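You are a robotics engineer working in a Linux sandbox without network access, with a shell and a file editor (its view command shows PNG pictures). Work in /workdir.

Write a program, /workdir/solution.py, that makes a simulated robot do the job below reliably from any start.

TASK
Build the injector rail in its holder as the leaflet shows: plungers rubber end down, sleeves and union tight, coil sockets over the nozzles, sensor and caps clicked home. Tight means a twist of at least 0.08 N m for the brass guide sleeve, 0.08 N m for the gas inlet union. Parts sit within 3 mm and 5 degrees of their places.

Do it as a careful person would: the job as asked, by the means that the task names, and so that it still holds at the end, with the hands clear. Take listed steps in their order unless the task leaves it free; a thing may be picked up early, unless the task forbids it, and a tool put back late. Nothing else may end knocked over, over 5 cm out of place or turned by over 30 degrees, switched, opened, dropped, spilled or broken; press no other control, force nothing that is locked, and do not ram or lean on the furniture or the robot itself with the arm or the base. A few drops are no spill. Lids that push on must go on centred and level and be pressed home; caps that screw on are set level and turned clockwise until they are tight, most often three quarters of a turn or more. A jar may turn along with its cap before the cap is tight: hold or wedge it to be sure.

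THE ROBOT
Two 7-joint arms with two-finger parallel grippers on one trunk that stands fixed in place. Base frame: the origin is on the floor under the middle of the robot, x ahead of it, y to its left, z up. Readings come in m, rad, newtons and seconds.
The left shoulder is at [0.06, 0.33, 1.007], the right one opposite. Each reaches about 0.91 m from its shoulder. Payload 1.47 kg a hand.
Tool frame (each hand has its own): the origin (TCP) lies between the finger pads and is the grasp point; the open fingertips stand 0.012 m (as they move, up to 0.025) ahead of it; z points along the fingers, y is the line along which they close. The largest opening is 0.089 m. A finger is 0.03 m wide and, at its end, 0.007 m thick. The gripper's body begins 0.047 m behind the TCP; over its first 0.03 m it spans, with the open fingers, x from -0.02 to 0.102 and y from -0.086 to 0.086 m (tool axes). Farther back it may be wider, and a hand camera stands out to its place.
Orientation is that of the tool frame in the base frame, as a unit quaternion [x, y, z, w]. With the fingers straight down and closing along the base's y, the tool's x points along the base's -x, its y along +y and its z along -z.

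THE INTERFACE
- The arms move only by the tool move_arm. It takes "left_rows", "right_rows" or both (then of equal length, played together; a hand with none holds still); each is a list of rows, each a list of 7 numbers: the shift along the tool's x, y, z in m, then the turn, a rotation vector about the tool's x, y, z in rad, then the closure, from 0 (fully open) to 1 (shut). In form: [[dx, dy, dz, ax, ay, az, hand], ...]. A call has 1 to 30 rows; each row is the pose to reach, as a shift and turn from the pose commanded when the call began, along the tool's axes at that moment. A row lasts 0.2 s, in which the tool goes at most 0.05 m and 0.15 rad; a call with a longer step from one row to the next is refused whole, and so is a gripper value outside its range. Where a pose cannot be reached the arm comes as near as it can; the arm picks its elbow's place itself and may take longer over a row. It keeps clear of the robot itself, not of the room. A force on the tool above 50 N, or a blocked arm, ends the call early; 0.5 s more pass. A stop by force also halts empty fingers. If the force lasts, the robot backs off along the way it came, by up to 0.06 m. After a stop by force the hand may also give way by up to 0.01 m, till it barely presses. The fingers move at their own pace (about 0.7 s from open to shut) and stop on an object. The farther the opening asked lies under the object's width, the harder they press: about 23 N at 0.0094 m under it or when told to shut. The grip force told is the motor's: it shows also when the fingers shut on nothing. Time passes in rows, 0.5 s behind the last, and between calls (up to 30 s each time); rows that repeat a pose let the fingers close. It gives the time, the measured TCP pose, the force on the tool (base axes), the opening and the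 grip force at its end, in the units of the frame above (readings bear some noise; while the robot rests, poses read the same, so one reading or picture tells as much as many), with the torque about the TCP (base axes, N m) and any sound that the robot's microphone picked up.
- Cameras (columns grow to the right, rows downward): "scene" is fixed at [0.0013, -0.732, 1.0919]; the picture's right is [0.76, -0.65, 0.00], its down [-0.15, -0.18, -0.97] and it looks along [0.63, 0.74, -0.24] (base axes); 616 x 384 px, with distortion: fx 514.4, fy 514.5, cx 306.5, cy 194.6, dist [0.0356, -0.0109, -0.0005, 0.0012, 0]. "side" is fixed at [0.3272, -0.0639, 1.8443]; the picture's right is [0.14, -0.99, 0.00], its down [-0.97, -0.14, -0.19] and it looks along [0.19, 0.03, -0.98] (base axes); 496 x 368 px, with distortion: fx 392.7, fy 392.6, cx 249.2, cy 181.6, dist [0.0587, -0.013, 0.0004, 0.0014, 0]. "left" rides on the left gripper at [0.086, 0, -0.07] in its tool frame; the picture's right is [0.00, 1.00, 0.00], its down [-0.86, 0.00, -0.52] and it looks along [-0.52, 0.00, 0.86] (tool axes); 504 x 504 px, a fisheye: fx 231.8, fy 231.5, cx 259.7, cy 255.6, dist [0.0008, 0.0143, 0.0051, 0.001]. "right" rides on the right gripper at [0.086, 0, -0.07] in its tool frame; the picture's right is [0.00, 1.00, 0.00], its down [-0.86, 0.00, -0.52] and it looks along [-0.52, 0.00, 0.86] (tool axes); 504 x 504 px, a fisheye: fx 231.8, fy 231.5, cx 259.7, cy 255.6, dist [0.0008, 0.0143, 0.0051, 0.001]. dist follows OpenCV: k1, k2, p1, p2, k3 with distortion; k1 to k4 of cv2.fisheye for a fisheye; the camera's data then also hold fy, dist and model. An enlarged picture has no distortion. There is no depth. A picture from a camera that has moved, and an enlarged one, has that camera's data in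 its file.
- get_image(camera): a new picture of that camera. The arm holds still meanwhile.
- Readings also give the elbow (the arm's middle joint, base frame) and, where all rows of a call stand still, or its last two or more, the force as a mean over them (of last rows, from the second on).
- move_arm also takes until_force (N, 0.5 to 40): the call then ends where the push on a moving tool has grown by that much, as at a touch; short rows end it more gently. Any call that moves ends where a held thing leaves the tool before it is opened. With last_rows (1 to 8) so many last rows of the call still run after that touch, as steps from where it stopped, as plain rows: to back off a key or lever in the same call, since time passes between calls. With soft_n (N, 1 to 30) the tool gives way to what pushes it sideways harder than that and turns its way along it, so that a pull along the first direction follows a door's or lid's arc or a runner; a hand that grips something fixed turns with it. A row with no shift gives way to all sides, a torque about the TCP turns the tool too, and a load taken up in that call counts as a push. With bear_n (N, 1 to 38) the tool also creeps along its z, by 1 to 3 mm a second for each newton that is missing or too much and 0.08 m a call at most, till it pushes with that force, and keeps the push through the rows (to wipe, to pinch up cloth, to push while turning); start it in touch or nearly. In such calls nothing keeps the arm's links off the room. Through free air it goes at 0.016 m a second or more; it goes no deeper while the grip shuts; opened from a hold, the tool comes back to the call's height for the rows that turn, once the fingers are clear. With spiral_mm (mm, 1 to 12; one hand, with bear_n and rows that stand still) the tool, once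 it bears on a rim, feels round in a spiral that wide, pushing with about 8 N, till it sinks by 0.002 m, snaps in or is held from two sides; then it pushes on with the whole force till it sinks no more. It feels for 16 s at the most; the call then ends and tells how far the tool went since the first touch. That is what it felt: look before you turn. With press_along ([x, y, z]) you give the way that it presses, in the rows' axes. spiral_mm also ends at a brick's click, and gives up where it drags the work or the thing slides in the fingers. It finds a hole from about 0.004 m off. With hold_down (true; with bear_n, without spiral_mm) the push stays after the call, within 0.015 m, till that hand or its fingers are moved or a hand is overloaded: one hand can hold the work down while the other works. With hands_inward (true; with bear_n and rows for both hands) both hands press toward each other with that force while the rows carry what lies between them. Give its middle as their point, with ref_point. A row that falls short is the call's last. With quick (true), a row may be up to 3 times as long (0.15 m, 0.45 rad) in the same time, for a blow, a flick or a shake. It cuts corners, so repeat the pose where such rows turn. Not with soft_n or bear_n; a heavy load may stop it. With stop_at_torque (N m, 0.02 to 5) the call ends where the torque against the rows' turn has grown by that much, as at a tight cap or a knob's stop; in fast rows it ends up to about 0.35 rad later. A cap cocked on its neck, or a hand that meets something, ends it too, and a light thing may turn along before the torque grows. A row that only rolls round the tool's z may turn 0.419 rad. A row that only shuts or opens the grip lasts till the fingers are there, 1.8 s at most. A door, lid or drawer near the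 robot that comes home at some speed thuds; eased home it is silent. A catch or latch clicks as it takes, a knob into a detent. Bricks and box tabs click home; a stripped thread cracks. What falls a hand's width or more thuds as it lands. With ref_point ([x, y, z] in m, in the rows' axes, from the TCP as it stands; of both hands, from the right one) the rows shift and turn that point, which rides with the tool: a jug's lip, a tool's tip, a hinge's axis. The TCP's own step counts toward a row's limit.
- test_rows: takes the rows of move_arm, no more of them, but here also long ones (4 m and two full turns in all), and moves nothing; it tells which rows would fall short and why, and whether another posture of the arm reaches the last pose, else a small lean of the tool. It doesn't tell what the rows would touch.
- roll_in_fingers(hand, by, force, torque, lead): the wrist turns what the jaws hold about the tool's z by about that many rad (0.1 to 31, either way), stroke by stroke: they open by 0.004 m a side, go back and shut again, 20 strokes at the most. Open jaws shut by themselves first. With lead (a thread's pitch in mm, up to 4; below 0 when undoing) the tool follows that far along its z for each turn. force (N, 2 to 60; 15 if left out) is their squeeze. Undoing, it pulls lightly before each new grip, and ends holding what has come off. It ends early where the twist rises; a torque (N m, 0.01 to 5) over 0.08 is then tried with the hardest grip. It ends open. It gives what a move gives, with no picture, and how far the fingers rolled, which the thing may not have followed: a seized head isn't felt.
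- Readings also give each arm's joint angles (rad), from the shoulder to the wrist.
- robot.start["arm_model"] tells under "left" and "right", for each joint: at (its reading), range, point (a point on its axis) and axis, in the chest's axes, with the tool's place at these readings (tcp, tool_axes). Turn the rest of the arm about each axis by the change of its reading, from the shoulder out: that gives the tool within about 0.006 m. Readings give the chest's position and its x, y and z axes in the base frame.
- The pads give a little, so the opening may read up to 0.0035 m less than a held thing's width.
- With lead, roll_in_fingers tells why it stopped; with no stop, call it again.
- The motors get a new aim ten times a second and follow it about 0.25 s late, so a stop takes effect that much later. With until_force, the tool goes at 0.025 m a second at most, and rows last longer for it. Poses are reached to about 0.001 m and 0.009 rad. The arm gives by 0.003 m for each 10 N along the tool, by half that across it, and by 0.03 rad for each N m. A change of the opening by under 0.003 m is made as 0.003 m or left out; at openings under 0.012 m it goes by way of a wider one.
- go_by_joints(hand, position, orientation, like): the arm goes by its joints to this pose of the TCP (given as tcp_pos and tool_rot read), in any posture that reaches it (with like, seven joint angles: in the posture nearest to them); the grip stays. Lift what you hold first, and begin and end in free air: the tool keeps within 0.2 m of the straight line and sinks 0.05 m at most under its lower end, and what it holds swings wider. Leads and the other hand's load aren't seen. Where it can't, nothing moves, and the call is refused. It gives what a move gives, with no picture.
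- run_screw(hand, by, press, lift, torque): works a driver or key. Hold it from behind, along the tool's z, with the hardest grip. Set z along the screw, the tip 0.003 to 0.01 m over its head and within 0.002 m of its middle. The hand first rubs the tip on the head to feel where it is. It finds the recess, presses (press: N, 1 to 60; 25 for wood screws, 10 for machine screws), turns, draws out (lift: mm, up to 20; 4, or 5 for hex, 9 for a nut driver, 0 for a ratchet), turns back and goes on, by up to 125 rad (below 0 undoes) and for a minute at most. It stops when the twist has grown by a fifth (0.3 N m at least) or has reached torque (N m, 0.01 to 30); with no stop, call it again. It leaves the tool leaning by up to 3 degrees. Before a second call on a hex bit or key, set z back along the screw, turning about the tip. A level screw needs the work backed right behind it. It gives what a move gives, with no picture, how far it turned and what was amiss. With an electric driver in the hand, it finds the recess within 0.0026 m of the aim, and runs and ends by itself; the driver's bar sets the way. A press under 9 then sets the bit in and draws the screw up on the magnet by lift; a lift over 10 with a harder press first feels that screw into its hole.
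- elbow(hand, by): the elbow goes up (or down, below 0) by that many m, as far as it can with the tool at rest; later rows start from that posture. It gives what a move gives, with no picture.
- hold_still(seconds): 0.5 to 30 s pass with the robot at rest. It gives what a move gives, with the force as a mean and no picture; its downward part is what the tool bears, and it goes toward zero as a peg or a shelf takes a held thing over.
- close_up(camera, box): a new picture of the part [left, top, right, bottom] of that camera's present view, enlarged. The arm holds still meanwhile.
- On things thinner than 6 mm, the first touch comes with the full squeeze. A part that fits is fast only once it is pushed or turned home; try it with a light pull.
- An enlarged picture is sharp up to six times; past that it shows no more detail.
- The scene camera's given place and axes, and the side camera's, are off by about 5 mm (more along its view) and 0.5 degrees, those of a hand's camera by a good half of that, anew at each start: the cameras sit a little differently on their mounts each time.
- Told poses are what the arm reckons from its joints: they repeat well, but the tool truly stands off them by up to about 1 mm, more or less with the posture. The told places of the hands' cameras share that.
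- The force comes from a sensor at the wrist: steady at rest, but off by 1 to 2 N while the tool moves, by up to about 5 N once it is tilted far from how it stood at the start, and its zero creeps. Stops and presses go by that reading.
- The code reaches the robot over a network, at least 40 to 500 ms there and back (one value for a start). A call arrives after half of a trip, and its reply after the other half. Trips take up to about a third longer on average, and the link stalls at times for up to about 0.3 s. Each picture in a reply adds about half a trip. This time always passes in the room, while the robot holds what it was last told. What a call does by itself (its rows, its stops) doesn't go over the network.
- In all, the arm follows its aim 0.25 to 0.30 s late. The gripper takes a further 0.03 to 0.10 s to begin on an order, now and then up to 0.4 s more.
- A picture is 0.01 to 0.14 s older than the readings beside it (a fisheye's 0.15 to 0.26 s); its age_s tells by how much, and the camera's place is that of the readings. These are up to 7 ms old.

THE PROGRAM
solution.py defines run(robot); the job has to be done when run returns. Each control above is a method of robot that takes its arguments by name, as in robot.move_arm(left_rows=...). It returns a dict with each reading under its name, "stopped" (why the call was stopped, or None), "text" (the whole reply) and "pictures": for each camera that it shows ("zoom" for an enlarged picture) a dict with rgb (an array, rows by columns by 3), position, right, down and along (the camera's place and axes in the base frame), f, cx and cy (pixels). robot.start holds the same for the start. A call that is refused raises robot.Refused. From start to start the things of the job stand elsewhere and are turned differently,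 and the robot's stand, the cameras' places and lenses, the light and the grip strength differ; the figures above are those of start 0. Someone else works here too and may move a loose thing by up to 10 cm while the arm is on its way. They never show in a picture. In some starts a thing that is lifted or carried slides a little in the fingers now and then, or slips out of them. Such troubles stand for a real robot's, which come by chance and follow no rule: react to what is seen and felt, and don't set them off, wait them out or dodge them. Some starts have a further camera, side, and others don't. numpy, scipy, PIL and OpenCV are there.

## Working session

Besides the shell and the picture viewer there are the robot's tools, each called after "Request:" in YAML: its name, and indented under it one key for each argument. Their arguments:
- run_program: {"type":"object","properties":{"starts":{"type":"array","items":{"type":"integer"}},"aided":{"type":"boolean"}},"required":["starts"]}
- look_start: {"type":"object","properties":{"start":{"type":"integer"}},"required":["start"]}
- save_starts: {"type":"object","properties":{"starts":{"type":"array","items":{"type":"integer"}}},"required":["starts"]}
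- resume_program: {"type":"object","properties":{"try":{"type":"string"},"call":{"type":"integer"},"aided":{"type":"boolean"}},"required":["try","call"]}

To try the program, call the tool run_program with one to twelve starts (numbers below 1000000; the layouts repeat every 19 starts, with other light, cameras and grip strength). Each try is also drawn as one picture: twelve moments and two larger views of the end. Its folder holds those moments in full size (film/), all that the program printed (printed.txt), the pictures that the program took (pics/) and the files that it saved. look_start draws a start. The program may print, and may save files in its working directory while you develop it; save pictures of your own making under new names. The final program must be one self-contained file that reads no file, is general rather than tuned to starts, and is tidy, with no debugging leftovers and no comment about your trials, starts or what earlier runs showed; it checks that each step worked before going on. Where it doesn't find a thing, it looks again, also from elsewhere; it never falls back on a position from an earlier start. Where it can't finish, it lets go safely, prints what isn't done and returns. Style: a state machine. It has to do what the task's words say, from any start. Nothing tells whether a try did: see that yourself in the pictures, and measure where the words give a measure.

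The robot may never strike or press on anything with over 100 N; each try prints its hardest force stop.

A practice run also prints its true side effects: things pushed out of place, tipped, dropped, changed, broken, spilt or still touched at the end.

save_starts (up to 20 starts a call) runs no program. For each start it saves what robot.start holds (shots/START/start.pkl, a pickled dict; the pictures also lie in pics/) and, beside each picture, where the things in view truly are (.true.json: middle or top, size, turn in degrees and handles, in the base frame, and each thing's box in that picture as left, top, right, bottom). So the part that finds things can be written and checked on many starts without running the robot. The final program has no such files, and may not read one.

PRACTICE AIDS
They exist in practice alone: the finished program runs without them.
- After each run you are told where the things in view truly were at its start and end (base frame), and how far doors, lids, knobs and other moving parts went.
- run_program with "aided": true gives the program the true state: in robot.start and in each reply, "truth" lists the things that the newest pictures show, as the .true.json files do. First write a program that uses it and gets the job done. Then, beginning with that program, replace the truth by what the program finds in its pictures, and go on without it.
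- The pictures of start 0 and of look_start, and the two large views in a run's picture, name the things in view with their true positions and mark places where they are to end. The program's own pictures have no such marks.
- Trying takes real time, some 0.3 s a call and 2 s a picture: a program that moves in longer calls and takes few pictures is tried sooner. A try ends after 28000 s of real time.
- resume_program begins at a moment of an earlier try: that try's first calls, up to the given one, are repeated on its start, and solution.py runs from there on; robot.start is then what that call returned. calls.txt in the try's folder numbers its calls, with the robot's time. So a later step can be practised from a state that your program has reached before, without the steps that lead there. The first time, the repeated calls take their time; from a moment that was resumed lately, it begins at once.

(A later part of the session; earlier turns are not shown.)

Request:
run_program:
  starts: [57,58,59,60,61,62,63,64,65,66,67,68]

```text
start 57: the program ran to its end; ended at 1445 s after 642 calls; force stops 0; side effects: none; picture: runs/032_start57/film.png
truly, at the start (base frame, m): injector rail middle [0.556, -0.151, 0.755], turned 10.0 degrees; injector plunger middle [0.583, 0.321, 0.758], turned 164.0 degrees; injector coil middle [0.654, 0.348, 0.755], turned 4.0 degrees; injector plunger middle [0.753, 0.324, 0.768], turned -93.0 degrees; injector coil middle [0.539, 0.23, 0.755], turned 92.0 degrees; injector plunger middle [0.751, 0.288, 0.768], turned -93.0 degrees; injector coil middle [0.744, -0.369, 0.755], turned -18.0 degrees; injector plunger middle [0.653, 0.231, 0.758], turned 112.0 degrees; injector coil middle [0.49, -0.288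, 0.755], turned 179.0 degrees; brass guide sleeve middle [0.742, -0.242, 0.75], turned 157.0 degrees; coil retaining cap middle [0.456, 0.183, 0.746], turned -43.0 degrees; brass guide sleeve middle [0.532, -0.231, 0.75], turned -177.0 degrees; coil retaining cap middle [0.611, 0.035, 0.746], turned -103.0 degrees; brass guide sleeve middle [0.646, -0.354, 0.75], turned 20.0 degrees; coil retaining cap middle [0.534, 0.089, 0.746], turned 132.0 degrees; brass guide sleeve middle [0.815, -0.146, 0.75], turned 180.0 degrees
truly, at the end (base frame, m): injector rail middle [0.675, 0.05, 0.763], turned -90.0 degrees; injector plunger middle [0.685, -0.013, 0.78], turned 93.0 degrees; injector coil middle [0.679, 0.112, 0.802], turned -90.0 degrees; injector plunger middle [0.685, 0.028, 0.78], turned -90.0 degrees; injector coil middle [0.679, 0.07, 0.802], turned -89.0 degrees; injector plunger middle [0.685, 0.071, 0.78], turned -89.0 degrees; injector coil middle [0.678, 0.028, 0.802], turned -90.0 degrees; injector plunger middle [0.685, 0.113, 0.78], turned 109.0 degrees; injector coil middle [0.679, -0.013, 0.802], turned -91.0 degrees; brass guide sleeve middle [0.685, 0.113, 0.799], turned -6.0 degrees; coil retaining cap middle [0.685, 0.029, 0.824], turned -45.0 degrees; brass guide sleeve middle [0.685, 0.071, 0.799], turned 61.0 degrees; coil retaining cap middle [0.685, 0.113, 0.824], turned -88.0 degrees; brass guide sleeve middle [0.685, 0.029, 0.799], turned 105.0 degrees; coil retaining cap middle [0.685, 0.071, 0.824], turned 134.0 degrees; brass guide sleeve middle [0.685, -0.013, 0.799], turned -60.0 degrees
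align: a plunger slipped out of the fingers
The injector rail is built.
real 1005 s, cpu 91 s

start 58: the program ran to its end; ended at 1516 s after 724 calls; force stops 0; side effects: none; picture: runs/032_start58/film.png
truly, at the start (base frame, m): injector rail middle [0.483, 0.054, 0.755], turned -136.0 degrees; injector plunger middle [0.679, 0.3, 0.768], turned -93.0 degrees; injector coil middle [0.79, 0.309, 0.755], turned -52.0 degrees; injector plunger middle [0.678, 0.264, 0.768], turned -93.0 degrees; injector coil middle [0.73, 0.082, 0.755], turned 126.0 degrees; injector plunger middle [0.676, 0.228, 0.768], turned -93.0 degrees; injector coil middle [0.476, -0.284, 0.755], turned 75.0 degrees; injector plunger middle [0.62, 0.141, 0.758], turned 66.0 degrees; injector coil middle [0.425, -0.17, 0.755], turned -55.0 degrees; brass guide sleeve middle [0.655, -0.46, 0.75], turned 140.0 degrees; coil retaining cap middle [0.764, 0.219, 0.746], turned -11.0 degrees; brass guide sleeve middle [0.69, -0.196, 0.75], turned -50.0 degrees; coil retaining cap middle [0.524, -0.087, 0.746], turned 85.0 degrees; brass guide sleeve middle [0.672, -0.338, 0.75], turned 4.0 degrees; coil retaining cap middle [0.869, -0.32, 0.746], turned -122.0 degrees; brass guide sleeve middle [0.723, -0.071, 0.75], turned -28.0 degrees
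truly, at the end (base frame, m): injector rail middle [0.625, -0.05, 0.763], turned -90.0 degrees; injector plunger middle [0.635, -0.114, 0.78], turned -100.0 degrees; injector coil middle [0.629, -0.072, 0.802], turned -90.0 degrees; injector plunger middle [0.635, -0.072, 0.78], turned -89.0 degrees; injector coil middle [0.629, 0.012, 0.802], turned -90.0 degrees; injector plunger middle [0.635, -0.03, 0.78], turned -91.0 degrees; injector coil middle [0.629, -0.029, 0.802], turned -91.0 degrees; injector plunger middle [0.635, 0.013, 0.78], turned 69.0 degrees; injector coil middle [0.629, -0.113, 0.802], turned -89.0 degrees; brass guide sleeve middle [0.635, -0.029, 0.799], turned -45.0 degrees; coil retaining cap middle [0.635, 0.013, 0.824], turned -10.0 degrees; brass guide sleeve middle [0.635, -0.113, 0.799], turned 135.0 degrees; coil retaining cap middle [0.635, -0.113, 0.824], turned 86.0 degrees; brass guide sleeve middle [0.635, 0.013, 0.799], turned -120.0 degrees; coil retaining cap middle [0.635, -0.071, 0.824], turned 176.0 degrees; brass guide sleeve middle [0.635, -0.071, 0.799], turned 152.0 degrees
approach: a sensor is not where it was
The injector rail is built.
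real 1022 s, cpu 74 s

start 59: the program ran to its end; ended at 1575 s after 696 calls; force stops 0; side effects: none; picture: runs/032_start59/film.png
truly, at the start (base frame, m): injector rail middle [0.479, 0.059, 0.755], turned -87.0 degrees; injector plunger middle [0.576, 0.394, 0.768], turned -89.0 degrees; injector coil middle [0.779, 0.438, 0.755], turned -149.0 degrees; injector plunger middle [0.576, 0.358, 0.768], turned -89.0 degrees; injector coil middle [0.705, 0.137, 0.755], turned -170.0 degrees; injector plunger middle [0.577, 0.322, 0.768], turned -89.0 degrees; injector coil middle [0.367, 0.192, 0.755], turned -171.0 degrees; injector plunger middle [0.69, 0.292, 0.758], turned 19.0 degrees; injector coil middle [0.649, 0.047, 0.755], turned -95.0 degrees; brass guide sleeve middle [0.764, -0.169, 0.75], turned 101.0 degrees; coil retaining cap middle [0.419, 0.4, 0.746], turned 67.0 degrees; brass guide sleeve middle [0.405, -0.185, 0.75], turned 46.0 degrees; coil retaining cap middle [0.333, 0.138, 0.746], turned 87.0 degrees; brass guide sleeve middle [0.601, -0.27, 0.75], turned 21.0 degrees; coil retaining cap middle [0.62, -0.335, 0.746], turned -132.0 degrees; brass guide sleeve middle [0.476, -0.095, 0.75], turned 5.0 degrees
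truly, at the end (base frame, m): injector rail middle [0.576, 0.1, 0.763], turned -90.0 degrees; injector plunger middle [0.585, 0.037, 0.78], turned -86.0 degrees; injector coil middle [0.579, 0.079, 0.802], turned -90.0 degrees; injector plunger middle [0.585, 0.079, 0.78], turned -90.0 degrees; injector coil middle [0.579, 0.163, 0.802], turned -91.0 degrees; injector plunger middle [0.585, 0.121, 0.78], turned -90.0 degrees; injector coil middle [0.579, 0.121, 0.802], turned -91.0 degrees; injector plunger middle [0.585, 0.164, 0.78], turned 11.0 degrees; injector coil middle [0.579, 0.037, 0.802], turned -89.0 degrees; brass guide sleeve middle [0.585, 0.163, 0.799], turned -105.0 degrees; coil retaining cap middle [0.585, 0.079, 0.824], turned 67.0 degrees; brass guide sleeve middle [0.585, 0.079, 0.799], turned -45.0 degrees; coil retaining cap middle [0.585, 0.121, 0.824], turned 88.0 degrees; brass guide sleeve middle [0.585, 0.121, 0.799], turned -26.0 degrees; coil retaining cap middle [0.585, 0.037, 0.824], turned -132.0 degrees; brass guide sleeve middle [0.585, 0.037, 0.799], turned -59.0 degrees
align: a plunger slipped out of the fingers
align: a sleeve slipped out of the fingers
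grasp: a sleeve slipped out of the fingers
The injector rail is built.
real 1033 s, cpu 79 s

start 60: the program ran to its end; ended at 1498 s after 753 calls; force stops 0; side effects: none; picture: runs/032_start60/film.png
truly, at the start (base frame, m): injector rail middle [0.531, -0.019, 0.755], turned -6.0 degrees; injector plunger middle [0.686, 0.381, 0.758], turned -136.0 degrees; injector coil middle [0.591, 0.401, 0.755], turned 94.0 degrees; injector plunger middle [0.774, 0.269, 0.768], turned -85.0 degrees; injector coil middle [0.633, 0.265, 0.755], turned -46.0 degrees; injector plunger middle [0.581, 0.321, 0.758], turned -168.0 degrees; injector coil middle [0.882, -0.166, 0.755], turned 115.0 degrees; injector plunger middle [0.78, 0.197, 0.768], turned -85.0 degrees; injector coil middle [0.488, -0.26, 0.755], turned 90.0 degrees; brass guide sleeve middle [0.77, -0.024, 0.75], turned 56.0 degrees; coil retaining cap middle [0.491, 0.249, 0.746], turned 76.0 degrees; brass guide sleeve middle [0.843, -0.271, 0.75], turned 83.0 degrees; coil retaining cap middle [0.615, 0.096, 0.746], turned 161.0 degrees; brass guide sleeve middle [0.499, -0.115, 0.75], turned 168.0 degrees; coil retaining cap middle [0.731, -0.379, 0.746], turned -60.0 degrees; brass guide sleeve middle [0.792, -0.18, 0.75], turned -68.0 degrees
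truly, at the end (base frame, m): injector rail middle [0.676, 0.05, 0.763], turned -90.0 degrees; injector plunger middle [0.685, 0.071, 0.78], turned -132.0 degrees; injector coil middle [0.591, 0.401, 0.755], turned 94.0 degrees; injector plunger middle [0.685, -0.013, 0.78], turned -94.0 degrees; injector coil middle [0.633, 0.265, 0.755], turned -46.0 degrees; injector plunger middle [0.685, 0.113, 0.78], turned -169.0 degrees; injector coil middle [0.882, -0.166, 0.755], turned 115.0 degrees; injector plunger middle [0.685, 0.029, 0.78], turned -21.0 degrees; injector coil middle [0.488, -0.26, 0.755], turned 90.0 degrees; brass guide sleeve middle [0.685, -0.013, 0.799], turned -58.0 degrees; coil retaining cap middle [0.491, 0.249, 0.746], turned 76.0 degrees; brass guide sleeve middle [0.937, -0.277, 0.75], turned -47.0 degrees; coil retaining cap middle [0.615, 0.096, 0.746], turned 161.0 degrees; brass guide sleeve middle [0.685, 0.113, 0.799], turned 45.0 degrees; coil retaining cap middle [0.731, -0.379, 0.746], turned -60.0 degrees; brass guide sleeve middle [0.685, 0.071, 0.799], turned 46.0 degrees
approach: a sleeve is not where it was
dev stop
real 978 s, cpu 116 s

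start 61: the program ran to its end; ended at 1595 s after 700 calls; force stops 0; side effects: none; picture: runs/032_start61/film.png
truly, at the start (base frame, m): injector rail middle [0.478, -0.075, 0.755], turned -46.0 degrees; injector plunger middle [0.597, 0.237, 0.768], turned -71.0 degrees; injector coil middle [0.726, 0.318, 0.755], turned -56.0 degrees; injector plunger middle [0.609, 0.203, 0.768], turned -71.0 degrees; injector coil middle [0.631, 0.014, 0.755], turned 73.0 degrees; injector plunger middle [0.621, 0.169, 0.768], turned -71.0 degrees; injector coil middle [0.767, -0.346, 0.755], turned 152.0 degrees; injector plunger middle [0.704, 0.09, 0.766], turned 13.0 degrees; injector coil middle [0.604, -0.374, 0.755], turned -88.0 degrees; brass guide sleeve middle [0.686, -0.28, 0.75], turned -145.0 degrees; coil retaining cap middle [0.669, 0.363, 0.746], turned -73.0 degrees; brass guide sleeve middle [0.766, -0.414, 0.75], turned 1.0 degrees; coil retaining cap middle [0.552, 0.081, 0.746], turned -1.0 degrees; brass guide sleeve middle [0.534, -0.24, 0.75], turned -106.0 degrees; coil retaining cap middle [0.766, -0.051, 0.746], turned 153.0 degrees; brass guide sleeve middle [0.544, -0.324, 0.75], turned -84.0 degrees
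truly, at the end (base frame, m): injector rail middle [0.676, -0.05, 0.763], turned -90.0 degrees; injector plunger middle [0.685, -0.029, 0.78], turned -75.0 degrees; injector coil middle [0.679, 0.013, 0.802], turned -90.0 degrees; injector plunger middle [0.685, -0.071, 0.78], turned -74.0 degrees; injector coil middle [0.679, -0.071, 0.802], turned -88.0 degrees; injector plunger middle [0.685, -0.114, 0.78], turned -64.0 degrees; injector coil middle [0.679, -0.113, 0.802], turned -90.0 degrees; injector plunger middle [0.685, 0.013, 0.78], turned 12.0 degrees; injector coil middle [0.679, -0.029, 0.802], turned -89.0 degrees; brass guide sleeve middle [0.685, 0.013, 0.799], turned 62.0 degrees; coil retaining cap middle [0.685, 0.013, 0.824], turned -72.0 degrees; brass guide sleeve middle [0.685, -0.029, 0.799], turned 121.0 degrees; coil retaining cap middle [0.685, -0.113, 0.824], turned 0.0 degrees; brass guide sleeve middle [0.685, -0.113, 0.799], turned 106.0 degrees; coil retaining cap middle [0.685, -0.029, 0.824], turned 90.0 degrees; brass guide sleeve middle [0.685, -0.071, 0.799], turned 95.0 degrees
The injector rail is built.
real 1061 s, cpu 77 s

start 62: the program ran to its end; ended at 1405 s after 642 calls; force stops 0; side effects: none; picture: runs/032_start62/film.png
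truly, at the start (base frame, m): injector rail middle [0.478, 0.039, 0.755], turned -150.0 degrees; injector plunger middle [0.834, 0.419, 0.758], turned 150.0 degrees; injector coil middle [0.529, 0.322, 0.755], turned -126.0 degrees; injector plunger middle [0.719, 0.346, 0.768], turned -76.0 degrees; injector coil middle [0.526, 0.255, 0.755], turned -51.0 degrees; injector plunger middle [0.728, 0.311, 0.768], turned -76.0 degrees; injector coil middle [0.492, -0.35, 0.755], turned -96.0 degrees; injector plunger middle [0.737, 0.276, 0.768], turned -76.0 degrees; injector coil middle [0.617, -0.331, 0.755], turned -128.0 degrees; brass guide sleeve middle [0.516, -0.131, 0.75], turned 45.0 degrees; coil retaining cap middle [0.626, 0.371, 0.746], turned 77.0 degrees; brass guide sleeve middle [0.726, 0.07, 0.75], turned -52.0 degrees; coil retaining cap middle [0.568, 0.151, 0.746], turned -17.0 degrees; brass guide sleeve middle [0.68, -0.204, 0.75], turned 94.0 degrees; coil retaining cap middle [0.789, -0.191, 0.746], turned -113.0 degrees; brass guide sleeve middle [0.411, -0.128, 0.75], turned 91.0 degrees
truly, at the end (base frame, m): injector rail middle [0.625, 0.1, 0.763], turned -90.0 degrees; injector plunger middle [0.635, 0.037, 0.78], turned 66.0 degrees; injector coil middle [0.629, 0.163, 0.802], turned -91.0 degrees; injector plunger middle [0.635, 0.079, 0.78], turned -80.0 degrees; injector coil middle [0.629, 0.037, 0.802], turned -89.0 degrees; injector plunger middle [0.635, 0.121, 0.78], turned -72.0 degrees; injector coil middle [0.629, 0.079, 0.802], turned -90.0 degrees; injector plunger middle [0.635, 0.163, 0.78], turned -81.0 degrees; injector coil middle [0.629, 0.121, 0.802], turned -90.0 degrees; brass guide sleeve middle [0.635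, 0.163, 0.799], turned -135.0 degrees; coil retaining cap middle [0.635, 0.121, 0.824], turned 76.0 degrees; brass guide sleeve middle [0.635, 0.079, 0.799], turned 83.0 degrees; coil retaining cap middle [0.635, 0.163, 0.824], turned 12.0 degrees; brass guide sleeve middle [0.635, 0.121, 0.799], turned -60.0 degrees; coil retaining cap middle [0.635, 0.037, 0.824], turned -114.0 degrees; brass guide sleeve middle [0.635, 0.037, 0.799], turned -61.0 degrees
inspect: the coil C has shifted
The injector rail is built.
real 969 s, cpu 77 s

start 63: the program ran to its end; ended at 1239 s after 547 calls; force stops 0; side effects: none; picture: runs/032_start63/film.png
truly, at the start (base frame, m): injector rail middle [0.482, 0.237, 0.755], turned 84.0 degrees; injector plunger middle [0.626, 0.427, 0.758], turned 77.0 degrees; injector coil middle [0.523, 0.408, 0.755], turned 168.0 degrees; injector plunger middle [0.662, 0.303, 0.768], turned -87.0 degrees; injector coil middle [0.661, 0.019, 0.755], turned -109.0 degrees; injector plunger middle [0.664, 0.267, 0.768], turned -87.0 degrees; injector coil middle [0.633, -0.087, 0.755], turned 148.0 degrees; injector plunger middle [0.589, 0.175, 0.766], turned -51.0 degrees; injector coil middle [0.401, -0.025, 0.755], turned 141.0 degrees; brass guide sleeve middle [0.527, -0.297, 0.75], turned 150.0 degrees; coil retaining cap middle [0.461, 0.437, 0.746], turned 157.0 degrees; brass guide sleeve middle [0.617, -0.25, 0.75], turned 144.0 degrees; coil retaining cap middle [0.402, 0.25, 0.746], turned 46.0 degrees; brass guide sleeve middle [0.472, 0.039, 0.75], turned 170.0 degrees; coil retaining cap middle [0.575, -0.125, 0.746], turned -58.0 degrees; brass guide sleeve middle [0.385, 0.095, 0.75],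 turned 62.0 degrees
truly, at the end (base frame, m): injector rail middle [0.575, 0.1, 0.763], turned -90.0 degrees; injector plunger middle [0.585, 0.037, 0.78], turned 76.0 degrees; injector coil middle [0.579, 0.037, 0.802], turned -89.0 degrees; injector plunger middle [0.585, 0.079, 0.78], turned -95.0 degrees; injector coil middle [0.579, 0.163, 0.802], turned -91.0 degrees; injector plunger middle [0.585, 0.121, 0.78], turned -80.0 degrees; injector coil middle [0.579, 0.121, 0.802], turned -91.0 degrees; injector plunger middle [0.585, 0.163, 0.78], turned -45.0 degrees; injector coil middle [0.578, 0.079, 0.802], turned -90.0 degrees; brass guide sleeve middle [0.585, 0.121, 0.799], turned -120.0 degrees; coil retaining cap middle [0.585, 0.079, 0.824], turned 156.0 degrees; brass guide sleeve middle [0.585, 0.163, 0.799], turned -30.0 degrees; coil retaining cap middle [0.585, 0.121, 0.824], turned 47.0 degrees; brass guide sleeve middle [0.585, 0.037, 0.799], turned -45.0 degrees; coil retaining cap middle [0.585, 0.163, 0.824], turned -30.0 degrees; brass guide sleeve middle [0.585, 0.079, 0.799], turned -60.0 degrees
The injector rail is built.
real 899 s, cpu 62 s

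start 64: the program ran to its end; ended at 1292 s after 610 calls; force stops 0; side effects: none; picture: runs/032_start64/film.png
truly, at the start (base frame, m): injector rail middle [0.519, 0.033, 0.755], turned 69.0 degrees; injector plunger middle [0.765, 0.425, 0.758], turned 121.0 degrees; injector coil middle [0.533, 0.291, 0.755], turned 139.0 degrees; injector plunger middle [0.724, 0.278, 0.768], turned -86.0 degrees; injector coil middle [0.611, 0.229, 0.755], turned -98.0 degrees; injector plunger middle [0.726, 0.242, 0.768], turned -86.0 degrees; injector coil middle [0.671, -0.317, 0.755], turned 157.0 degrees; injector plunger middle [0.734, 0.056, 0.758], turned -45.0 degrees; injector coil middle [0.703, -0.009, 0.755], turned -84.0 degrees; brass guide sleeve middle [0.724, -0.131, 0.75], turned -129.0 degrees; coil retaining cap middle [0.663, 0.445, 0.746], turned -168.0 degrees; brass guide sleeve middle [0.503, -0.148, 0.75], turned -1.0 degrees; coil retaining cap middle [0.497, 0.231, 0.746], turned -77.0 degrees; brass guide sleeve middle [0.693, -0.396, 0.75], turned -24.0 degrees; coil retaining cap middle [0.499, -0.235, 0.746], turned 124.0 degrees; brass guide sleeve middle [0.521, -0.311, 0.75], turned 176.0 degrees
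truly, at the end (base frame, m): injector rail middle [0.626, 0.0, 0.763], turned -90.0 degrees; injector plunger middle [0.636, -0.021, 0.78], turned 117.0 degrees; injector coil middle [0.63, -0.021, 0.802], turned -87.0 degrees; injector plunger middle [0.635, 0.021, 0.78], turned -93.0 degrees; injector coil middle [0.63, 0.063, 0.802], turned -90.0 degrees; injector plunger middle [0.635, 0.064, 0.78], turned -93.0 degrees; injector coil middle [0.63, -0.062, 0.802], turned -91.0 degrees; injector plunger middle [0.635, -0.063, 0.78], turned -12.0 degrees; injector coil middle [0.63, 0.022, 0.802], turned -91.0 degrees; brass guide sleeve middle [0.635, -0.063, 0.799], turned 75.0 degrees; coil retaining cap middle [0.635, 0.021, 0.824], turned -168.0 degrees; brass guide sleeve middle [0.635, -0.021, 0.799], turned 123.0 degrees; coil retaining cap middle [0.635, 0.063, 0.824], turned -77.0 degrees; brass guide sleeve middle [0.635, 0.021, 0.799], turned 124.0 degrees; coil retaining cap middle [0.635, -0.063, 0.824], turned 123.0 degrees; brass guide sleeve middle [0.635, 0.063, 0.799], turned 69.0 degrees
inspect: the coil A has shifted
The injector rail is built.
real 944 s, cpu 68 s

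start 65: the program ran to its end; ended at 1455 s after 661 calls; force stops 0; side effects: none; picture: runs/032_start65/film.png
truly, at the start (base frame, m): injector rail middle [0.549, -0.178, 0.755], turned -89.0 degrees; injector plunger middle [0.693, 0.251, 0.768], turned -107.0 degrees; injector coil middle [0.48, 0.114, 0.755], turned -48.0 degrees; injector plunger middle [0.682, 0.216, 0.768], turned -107.0 degrees; injector coil middle [0.493, 0.045, 0.755], turned 91.0 degrees; injector plunger middle [0.672, 0.182, 0.768], turned -107.0 degrees; injector coil middle [0.503, -0.418, 0.755], turned 171.0 degrees; injector plunger middle [0.49, -0.054, 0.758], turned -132.0 degrees; injector coil middle [0.745, -0.023, 0.755], turned 161.0 degrees; brass guide sleeve middle [0.723, -0.188, 0.75], turned -20.0 degrees; coil retaining cap middle [0.74, 0.093, 0.746], turned 23.0 degrees; brass guide sleeve middle [0.521, -0.341, 0.75], turned -150.0 degrees; coil retaining cap middle [0.437, 0.029, 0.746], turned 148.0 degrees; brass guide sleeve middle [0.71, -0.308, 0.75], turned -42.0 degrees; coil retaining cap middle [0.478, -0.281, 0.746], turned -166.0 degrees; brass guide sleeve middle [0.391, -0.447, 0.75], turned 178.0 degrees
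truly, at the end (base frame, m): injector rail middle [0.626, -0.1, 0.763], turned -90.0 degrees; injector plunger middle [0.635, -0.121, 0.78], turned -111.0 degrees; injector coil middle [0.629, -0.121, 0.802], turned -90.0 degrees; injector plunger middle [0.635, -0.079, 0.78], turned -115.0 degrees; injector coil middle [0.63, -0.037, 0.802], turned -90.0 degrees; injector plunger middle [0.636, -0.037, 0.78], turned -101.0 degrees; injector coil middle [0.629, -0.164, 0.802], turned -89.0 degrees; injector plunger middle [0.635, -0.163, 0.78], turned -129.0 degrees; injector coil middle [0.629, -0.079, 0.802], turned -90.0 degrees; brass guide sleeve middle [0.635, -0.163, 0.799], turned 150.0 degrees; coil retaining cap middle [0.635, -0.037, 0.824], turned 21.0 degrees; brass guide sleeve middle [0.635, -0.037, 0.799], turned 60.0 degrees; coil retaining cap middle [0.635, -0.079, 0.824], turned 148.0 degrees; brass guide sleeve middle [0.635, -0.121, 0.799], turned 135.0 degrees; coil retaining cap middle [0.635, -0.121, 0.824], turned -163.0 degrees; brass guide sleeve middle [0.635, -0.079, 0.799], turned 66.0 degrees
The injector rail is built.
real 1017 s, cpu 84 s

start 66: the program ran to its end; ended at 1448 s after 679 calls; force stops 0; side effects: none; picture: runs/032_start66/film.png
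truly, at the start (base frame, m): injector rail middle [0.482, 0.125, 0.755], turned 11.0 degrees; injector plunger middle [0.725, 0.381, 0.768], turned -92.0 degrees; injector coil middle [0.558, 0.494, 0.755], turned 94.0 degrees; injector plunger middle [0.724, 0.345, 0.768], turned -92.0 degrees; injector coil middle [0.725, 0.156, 0.755], turned 106.0 degrees; injector plunger middle [0.723, 0.309, 0.768], turned -92.0 degrees; injector coil middle [0.717, -0.084, 0.755], turned -117.0 degrees; injector plunger middle [0.647, 0.221, 0.746], turned -9.0 degrees; injector coil middle [0.696, -0.199, 0.755], turned 1.0 degrees; brass guide sleeve middle [0.586, -0.314, 0.75], turned -53.0 degrees; coil retaining cap middle [0.567, 0.366, 0.746], turned 152.0 degrees; brass guide sleeve middle [0.51, -0.178, 0.75], turned -46.0 degrees; coil retaining cap middle [0.711, 0.032, 0.746], turned -171.0 degrees; brass guide sleeve middle [0.515, -0.281, 0.75], turned 21.0 degrees; coil retaining cap middle [0.509, -0.11, 0.746], turned -109.0 degrees; brass guide sleeve middle [0.504, -0.02, 0.75], turned -142.0 degrees
truly, at the end (base frame, m): injector rail middle [0.626, 0.05, 0.763], turned -90.0 degrees; injector plunger middle [0.635, 0.028, 0.78], turned -87.0 degrees; injector coil middle [0.629, 0.113, 0.802], turned -90.0 degrees; injector plunger middle [0.635, 0.071, 0.78], turned -91.0 degrees; injector coil middle [0.629, -0.014, 0.802], turned -90.0 degrees; injector plunger middle [0.636, 0.113, 0.78], turned -97.0 degrees; injector coil middle [0.629, 0.029, 0.802], turned -89.0 degrees; injector plunger middle [0.635, -0.014, 0.78], turned 43.0 degrees; injector coil middle [0.629, 0.071, 0.802], turned -92.0 degrees; brass guide sleeve middle [0.635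, 0.071, 0.799], turned 120.0 degrees; coil retaining cap middle [0.635, 0.029, 0.824], turned 151.0 degrees; brass guide sleeve middle [0.635, -0.013, 0.799], turned 134.0 degrees; coil retaining cap middle [0.635, 0.113, 0.824], turned -174.0 degrees; brass guide sleeve middle [0.635, 0.029, 0.799], turned 106.0 degrees; coil retaining cap middle [0.635, 0.071, 0.824], turned -109.0 degrees; brass guide sleeve middle [0.635, 0.113, 0.799], turned 45.0 degrees
grasp: something is in the way of the fingers at a cap
The injector rail is built.
real 975 s, cpu 80 s

start 67: the program ran to its end; ended at 1475 s after 667 calls; force stops 0; side effects: none; picture: runs/032_start67/film.png
truly, at the start (base frame, m): injector rail middle [0.553, 0.008, 0.755], turned -89.0 degrees; injector plunger middle [0.656, 0.236, 0.746], turned 103.0 degrees; injector coil middle [0.646, 0.309, 0.755], turned 20.0 degrees; injector plunger middle [0.721, 0.178, 0.768], turned -85.0 degrees; injector coil middle [0.413, 0.02, 0.755], turned 102.0 degrees; injector plunger middle [0.724, 0.142, 0.768], turned -85.0 degrees; injector coil middle [0.475, -0.047, 0.755], turned -74.0 degrees; injector plunger middle [0.636, 0.218, 0.758], turned -48.0 degrees; injector coil middle [0.509, -0.307, 0.755], turned -29.0 degrees; brass guide sleeve middle [0.584, -0.359, 0.75], turned -66.0 degrees; coil retaining cap middle [0.725, 0.309, 0.746], turned -80.0 degrees; brass guide sleeve middle [0.527, -0.192, 0.75], turned 55.0 degrees; coil retaining cap middle [0.554, 0.184, 0.746], turned 19.0 degrees; brass guide sleeve middle [0.822, -0.327, 0.75], turned 174.0 degrees; coil retaining cap middle [0.721, -0.304, 0.746], turned -32.0 degrees; brass guide sleeve middle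 [0.406, -0.152, 0.75], turned 101.0 degrees
truly, at the end (base frame, m): injector rail middle [0.626, 0.0, 0.763], turned -90.0 degrees; injector plunger middle [0.636, -0.063, 0.78], turned 34.0 degrees; injector coil middle [0.629, -0.021, 0.802], turned -90.0 degrees; injector plunger middle [0.635, 0.064, 0.78], turned -79.0 degrees; injector coil middle [0.629, 0.022, 0.802], turned -89.0 degrees; injector plunger middle [0.635, -0.021, 0.78], turned -77.0 degrees; injector coil middle [0.629, -0.063, 0.802], turned -90.0 degrees; injector plunger middle [0.635, 0.021, 0.78], turned -52.0 degrees; injector coil middle [0.629, 0.063, 0.802], turned -90.0 degrees; brass guide sleeve middle [0.635, -0.021, 0.799], turned 120.0 degrees; coil retaining cap middle [0.635, 0.021, 0.824], turned -81.0 degrees; brass guide sleeve middle [0.635, 0.063, 0.799], turned -165.0 degrees; coil retaining cap middle [0.635, 0.063, 0.824], turned 18.0 degrees; brass guide sleeve middle [0.635, 0.021, 0.799], turned -38.0 degrees; coil retaining cap middle [0.635, -0.021, 0.824], turned -32.0 degrees; brass guide sleeve middle [0.635, -0.063, 0.799], turned -40.0 degrees
align: a plunger slipped out of the fingers
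put_down: a sleeve slipped out of the fingers
grasp: a coil slipped out of the fingers
The injector rail is built.
real 1036 s, cpu 80 s

start 68: the program ran to its end; ended at 1713 s after 852 calls; force stops 0; side effects: none; picture: runs/032_start68/film.png
truly, at the start (base frame, m): injector rail middle [0.531, 0.066, 0.755], turned 39.0 degrees; injector plunger middle [0.708, 0.524, 0.758], turned 133.0 degrees; injector coil middle [0.607, 0.406, 0.755], turned 73.0 degrees; injector plunger middle [0.735, 0.38, 0.768], turned -90.0 degrees; injector coil middle [0.594, 0.316, 0.755], turned -111.0 degrees; injector plunger middle [0.675, 0.346, 0.758], turned -139.0 degrees; injector coil middle [0.675, -0.104, 0.755], turned 42.0 degrees; injector plunger middle [0.494, 0.243, 0.758], turned 140.0 degrees; injector coil middle [0.768, -0.236, 0.755], turned -171.0 degrees; brass guide sleeve middle [0.652, -0.289, 0.75], turned 127.0 degrees; coil retaining cap middle [0.823, 0.475, 0.746], turned 130.0 degrees; brass guide sleeve middle [0.585, -0.185, 0.75], turned -145.0 degrees; coil retaining cap middle [0.622, 0.218, 0.746], turned 165.0 degrees; brass guide sleeve middle [0.449, -0.287, 0.75], turned -61.0 degrees; coil retaining cap middle [0.714, -0.229, 0.746], turned 116.0 degrees; brass guide sleeve middle [0.784, -0.075, 0.75], turned -128.0 degrees
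truly, at the end (base frame, m): injector rail middle [0.676, 0.1, 0.763], turned -90.0 degrees; injector plunger middle [0.685, 0.037, 0.78], turned 133.0 degrees; injector coil middle [0.68, 0.079, 0.802], turned -90.0 degrees; injector plunger middle [0.685, 0.079, 0.78], turned -94.0 degrees; injector coil middle [0.68, 0.163, 0.802], turned -91.0 degrees; injector plunger middle [0.686, 0.121, 0.78], turned -144.0 degrees; injector coil middle [0.679, 0.037, 0.802], turned -90.0 degrees; injector plunger middle [0.685, 0.163, 0.78], turned 146.0 degrees; injector coil middle [0.68, 0.121, 0.802], turned -90.0 degrees; brass guide sleeve middle [0.685, 0.079, 0.799], turned -57.0 degrees; coil retaining cap middle [0.685, 0.163, 0.824], turned 124.0 degrees; brass guide sleeve middle [0.685, 0.037, 0.799], turned 45.0 degrees; coil retaining cap middle [0.685, 0.121, 0.824], turned 167.0 degrees; brass guide sleeve middle [0.685, 0.121, 0.799], turned 114.0 degrees; coil retaining cap middle [0.685, 0.079, 0.824], turned 118.0 degrees; brass guide sleeve middle [0.685, 0.163, 0.799], turned 105.0 degrees
approach: a sensor is not where it was
grasp: a sensor slipped out of the fingers
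align: a coil slipped out of the fingers
put_down: a coil did not stay as it was set down
grasp: something is in the way of the fingers at a cap
align: a cap slipped out of the fingers
put_down: a cap did not stay as it was set down
The injector rail is built.
real 1129 s, cpu 84 s
```

```bash
cd /workdir; grep -n "not where it was" -B6 -A70 runs/032_start60/trace.txt | cut -c1-200 | head -120; ls runs/032_start60 | grep -c search; ls runs/032_start60 | grep ck | tail -5
```

```text
222-VERIFY call 332 t 781 real 576
223-    work share 0.83 [0.14 0.55 0.31] [ 0.  -0.   0.1]
224-    measure sleeve  share 0.82 n 1 first 0.82 d [ 0.13 -0.46 -0.28] [-0.05  0.05 -0.97]
225-PLAN call 333 t 781 real 577
226-APPROACH call 333 t 781 real 577 sleeve [ 0.85 -0.28  0.01] tilt 96 right jaws 4 lean 25 open 66.0 -> [0.49 0.   0.01]
227-    measure sleeve  share 0.11 n 1 first 0.11 d [0. 0. 0.] [0. 0. 0.]
228:!! approach: a sleeve is not where it was
229-RECOVER call 338 t 792 real 581
230-SEARCH call 340 t 797 real 583
231-    anyhow 0.10 [0.79 0.12 0.04] 91
232-    found [] doubts []
233-    found [] doubts []
234-    found [] doubts []
235-    anyhow 0.10 [0.78 0.18 0.02] 48
236-    found [] doubts []
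237-    found [] doubts []
238-    found [] doubts []
239-    found [] doubts []
240-    anyhow 0.05 [0.76 0.3  0.03] 60
241-    found [] doubts []
242-    found [] doubts []
243-    found [] doubts []
244-    found [] doubts []
245-    found [] doubts []
246-    anyhow 0.05 [0.77 0.21 0.03] 21
247-    found [] doubts []
248-    found [] doubts []
249-    anyhow 0.04 [0.77 0.32 0.02] 91
250-    found [] doubts []
251-    found [] doubts []
252-    found [] doubts []
253-    found [] doubts []
254-    found [] doubts []
255-SEARCH call 525 t 1105 real 768
256-    anyhow 0.11 [0.79 0.11 0.05] 74
257-    found [] doubts [array([0.79, 0.11, 0.05]), array([0.79, 0.11, 0.05])]
258-    anyhow 0.17 [0.77 0.2  0.02] 76
259-    found [] doubts [array([0.77, 0.2 , 0.02]), array([0.77, 0.2 , 0.02])]
260-    found [] doubts []
261-    found [] doubts []
262-    found [] doubts []
263-    found [] doubts []
264-    found [] doubts [array([ 0.92, -0.28,  0.02])]
265-    found [] doubts []
266-    found [] doubts []
267-    found [] doubts []
268-    found [] doubts []
269-    found [] doubts []
270-    found [] doubts []
271-    found [] doubts []
272-    found [] doubts []
273-    anyhow 0.10 [0.76 0.22 0.02] 18
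274-    found [] doubts []
275-    found [] doubts []
276-    found [] doubts []
277-    found [] doubts []
278-    anyhow 0.11 [0.76 0.38 0.05] 45
279-    found [] doubts [array([0.76, 0.38, 0.05]), array([0.77, 0.38, 0.03])]
280-    anyhow 0.04 [0.77 0.33 0.01] 80
281-    found [] doubts []
282-    anyhow 0.06 [0.77 0.31 0.02] 99
283-    found [] doubts []
284-    anyhow 0.11 [0.76 0.37 0.02] 87
285-    found [] doubts [array([0.76, 0.37, 0.02])]
286-!! dev stop
287-!! real 978 s, cpu 116 s
126
ck525.pkl
ck63.pkl
ck70.pkl
ck82.pkl
ck90.pkl
```

```bash
cd /workdir && cat dev/pic.py dev/ctx.sh dev/t11.py dev/why.py dev/pk.py dev/replay.py
```

```text
# pic.py cols size run:call[:raw] ...  -> montage; raw picture of that call, or the overlay jpgs with 'o'
import sys,glob,os,cv2,numpy as np
sys.path.insert(0,'/workdir/dev'); from mont import mont
ims=[]
for a in sys.argv[3:]:
    run,calls,*o=a.split(':'); d=glob.glob('/workdir/runs/'+run)[0]
    cs=[int(l.split()[0]) for l in open(d+'/calls.txt') if l.strip().endswith('close_up')]
    pics=sorted(glob.glob(d+'/pics/*_zoom.png'),key=lambda f:int(os.path.basename(f).split('_')[0])); P=dict(zip(cs[::-1],pics[::-1]))
    for c in calls.split(','):
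        for f in (sorted(glob.glob(d+'/%04d_*.jpg'%int(c))) if o else [P[int(c)]]):
            im=cv2.imread(f)[...,::-1]
            if not o: im=(255*(im/255.)**0.7).astype(np.uint8)
            im=np.ascontiguousarray(im); cv2.putText(im,run[4:]+' '+c,(5,20),0,0.6,(255,255,0),2); ims.append(im)
mont(ims,int(sys.argv[1]),size=int(sys.argv[2]))
#!/bin/bash
# ctx.sh run [before] [after]: trace round each message
grep -B${2:-8} -A${3:-2} -E '^!! ([a-z_]+:|There|Not)' /workdir/runs/$1/trace.txt | sed -E 's/ +/ /g; s/\[ /[/g; s/ real [0-9]+//' | cut -c1-${4:-260}
# force finds_anyhow on recorded search views
exec(open('/workdir/dev/lib.py').read())
def views_at(run,ck,calls=None):
    R=Replay(run,ck); job=R.job; V=[]
    for c in calls or [c for c in sorted(R.pics) if c>ck][:3]:
        prev=max(k for k in R.replies if k<c and 'left_tcp_pos' in R.replies[k]); job.hands[0].readings.update(R.replies[prev])
        p=json.load(open(R.pics[c])); p['rgb']=cv2.imread(R.pics[c][:-4]+'png')[...,::-1].copy()
        h=min(job.hands,key=lambda h:np.linalg.norm(h.told_pose().p-p['position'])); V.append(View(p,h.eye))
    return job,V
if __name__=='__main__':
  for run in sys.argv[1:]:
    for l in open(glob.glob('/workdir/runs/'+run)[0]+'/trace.txt'):
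        if l.startswith('SEARCH'):
            ck=int(l.split()[2]); job,V=views_at(run,ck); S=job.scene
            if not S.missing(): continue
            k=S.missing()[0]; S.explain(V); a=max(S.finds_at_rest(k,V),key=lambda f:f[0],default=None); t=time.time(); b=max(S.finds_anyhow(k,V),key=lambda f:f[0],default=None); t=time.time()-t
            f=lambda x:'%.2f %s %d'%(x[0],x[1].middle,np.degrees(x[1].tilt)) if x else None
            print(run,ck,k.name,f(a),'|',f(b),'t%.0f'%t,'d %.1f mm %.0f deg'%(np.linalg.norm(a[1].middle-b[1].middle)/MM,np.degrees(angle_between(a[1].pose.axis,b[1].pose.axis))) if a and b else '',flush=True)
# why.py run ck kind : why is there no transfer
exec(open('/workdir/dev/lib.py').read())
import collections
def why(job,part):
    P=job.planner; P.banned.clear(); P.begin(part); S=job.scene
    print(part.kind.name,part.middle,'tilt',np.degrees(part.tilt).round(),'head',np.degrees(heading(part.pose.axis)).round(),'bottom',part.bottom/MM,'in holder',S.all(HOLDER)[0].pose.to_local(part.middle)/MM)
    C=collections.Counter(); o=P.opening_for
    def of(grip,thing,tool):
        r=o(grip,thing,tool); w=grip.width(thing)
        if r: C[grip.hand.hand,'ok']+=1
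        else:
            b=[t.kind.name for t in S.blockers(hand_shape(w+4.5*MM),tool,HAND_MARGIN,[part])]
            C[grip.hand.hand,','.join(sorted(set(b))) or 'other']+=1
        return r
    P.opening_for=of; G=list(P.grips(part,lambda g:0.)); P.opening_for=o
    print('  ',C.most_common(5))
    for g,t in G[:4]: print('   ',g.hand.hand,g.jaws,np.degrees([g.yaw,g.lean]).round(),g.offset,g.skew,g.opening,len(list(P.put_downs(part,g,t,np.eye(3),part.middle))))
    seats=[s for s in S.seats if not s.part and s.kind is part.kind]
    t=time.time(); tr=P.next_transfer(seats); print('   next',tr and (tr.thing.kind.name,tr.goal.p),time.time()-t)
if __name__=='__main__':
  for a in sys.argv[1:]:
    run,ck=a.split(':'); job=undump(glob.glob('/workdir/runs/'+run)[0]+'/ck%s.pkl'%ck)
    k=next(s.kind for s in job.scene.seats if not s.part)
    for p in job.scene.loose():
        if p.kind is k: why(job,p)
import pickle,sys,types,os,io,time
_KN={id(k):k.name for k in KINDS}; _SN={id(k.shape):k.name for k in KINDS}; _K={k.name:k for k in KINDS}
def dump(obj,path):
    m=sys.modules.get(__name__)
    if m is None or getattr(m,'Pose',None) is not Pose:
        m=types.ModuleType(__name__); m.__dict__.update(globals()); sys.modules[__name__]=m
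    class P(pickle.Pickler):
        def persistent_id(s,o):
            if id(o) in _KN: return 'K'+_KN[id(o)]
            if id(o) in _SN: return 'S'+_SN[id(o)]
            if type(o).__name__=='Counting': return 'R'
            if isinstance(o,dict) and 'rgb' in o and 'along' in o: return 'N'
            if o is UP: return 'U'
    with open(path,'wb') as f: P(f).dump(obj)
def undump(path,robot=None):
    class U(pickle.Unpickler):
        def persistent_load(s,i): return _K[i[1:]] if i[0]=='K' else _K[i[1:]].shape if i[0]=='S' else robot if i=='R' else UP if i=='U' else None
        def find_class(s,mod,name):
            if not mod.startswith(('numpy','scipy','builtins','collections','_codecs','copyreg','functools')) and name.split('.')[0] in globals():
                o=globals()[name.split('.')[0]]
                for p in name.split('.')[1:]: o=getattr(o,p)
                return o
            return super().find_class(mod,name)
    return U(open(path,'rb')).load()
def bright(rgb): return (255*(rgb/255.)**0.7).astype(np.uint8)
def draw(v,things,scale=1):
    im=cv2.resize(bright(v.rgb),None,fx=scale,fy=scale,interpolation=cv2.INTER_CUBIC)
    for t in things:
        P=t.pose.to_world(t.shape.edges_seen(t.pose.to_local(v.pose.p))[0])
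        for u in (v.project(P)+0.5)*scale-0.5:
            if np.abs(u).max()<5000: cv2.circle(im,tuple(int(a) for a in np.round(u*4)),3,(255,0,255),-1,cv2.LINE_AA,2)
    return im
# offline replay of a run: R=Replay('runs/021_start0',334); job=R.job
import re,ast
class Replay:
    class Refused(Exception): pass
    def __init__(s,run,n):
        s.run=run=glob.glob('/workdir/runs/%s*'%run)[0]; s.n=n; s.replies={}
        for l in open(run+'/calls.log'):
            k=int(l.split()[0]); t=l.split(' | ',1)[1]; d={'text':t.replace(' ; ','\n'),'stopped':None,'pictures':{}}
            for part in t.split(' ; '):
                if ': ' in part:
                    a,b=part.strip().split(': ',1)
                    if a.startswith('stopped'): d['stopped']=b
                    elif a=='heard': d[a]=b
                    else:
                        try: d[a]=ast.literal_eval(b)
                        except Exception: pass
            s.replies[k]=d
        calls=[int(l.split()[0]) for l in open(run+'/calls.txt') if l.strip().endswith('close_up')]
        pics=sorted(glob.glob(run+'/pics/*_zoom.json'),key=lambda f:int(os.path.basename(f).split('_')[0]))
        s.pics=dict(zip(calls[::-1],pics[::-1]))
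        s.job=undump(run+'/ck%d.pkl'%n,s)
    def __getattr__(s,name):
        def f(**k):
            s.n+=1
            if name=='close_up':
                p=json.load(open(s.pics[s.n])); p['rgb']=cv2.imread(s.pics[s.n][:-4]+'png')[...,::-1].copy(); return {'pictures':{'zoom':p}}
            return s.replies[s.n]
        return f
```

```bash
cd /workdir && ls runs/032_start60 | grep search | head -8; grep close_up runs/032_start60/calls.txt | awk '$1>335 && $1<360'; python dev/pic.py 3 480 032_start60:$(grep close_up runs/032_start60/calls.txt | awk '$1>335 && $1<380{printf "%s,",$1}' | sed 's/,$//' | cut -d, -f1-6) && echo ok
```

```text
0349_search_83.jpg
0349_search_84.jpg
0349_search_85.jpg
0359_search_86.jpg
0359_search_87.jpg
0359_search_88.jpg
0369_search_89.jpg
0369_search_90.jpg
338 792.0 s close_up
343 801.1 s close_up
346 805.1 s close_up
349 809.5 s close_up
353 819.1 s close_up
356 823.4 s close_up
359 827.8 s close_up
ok
```

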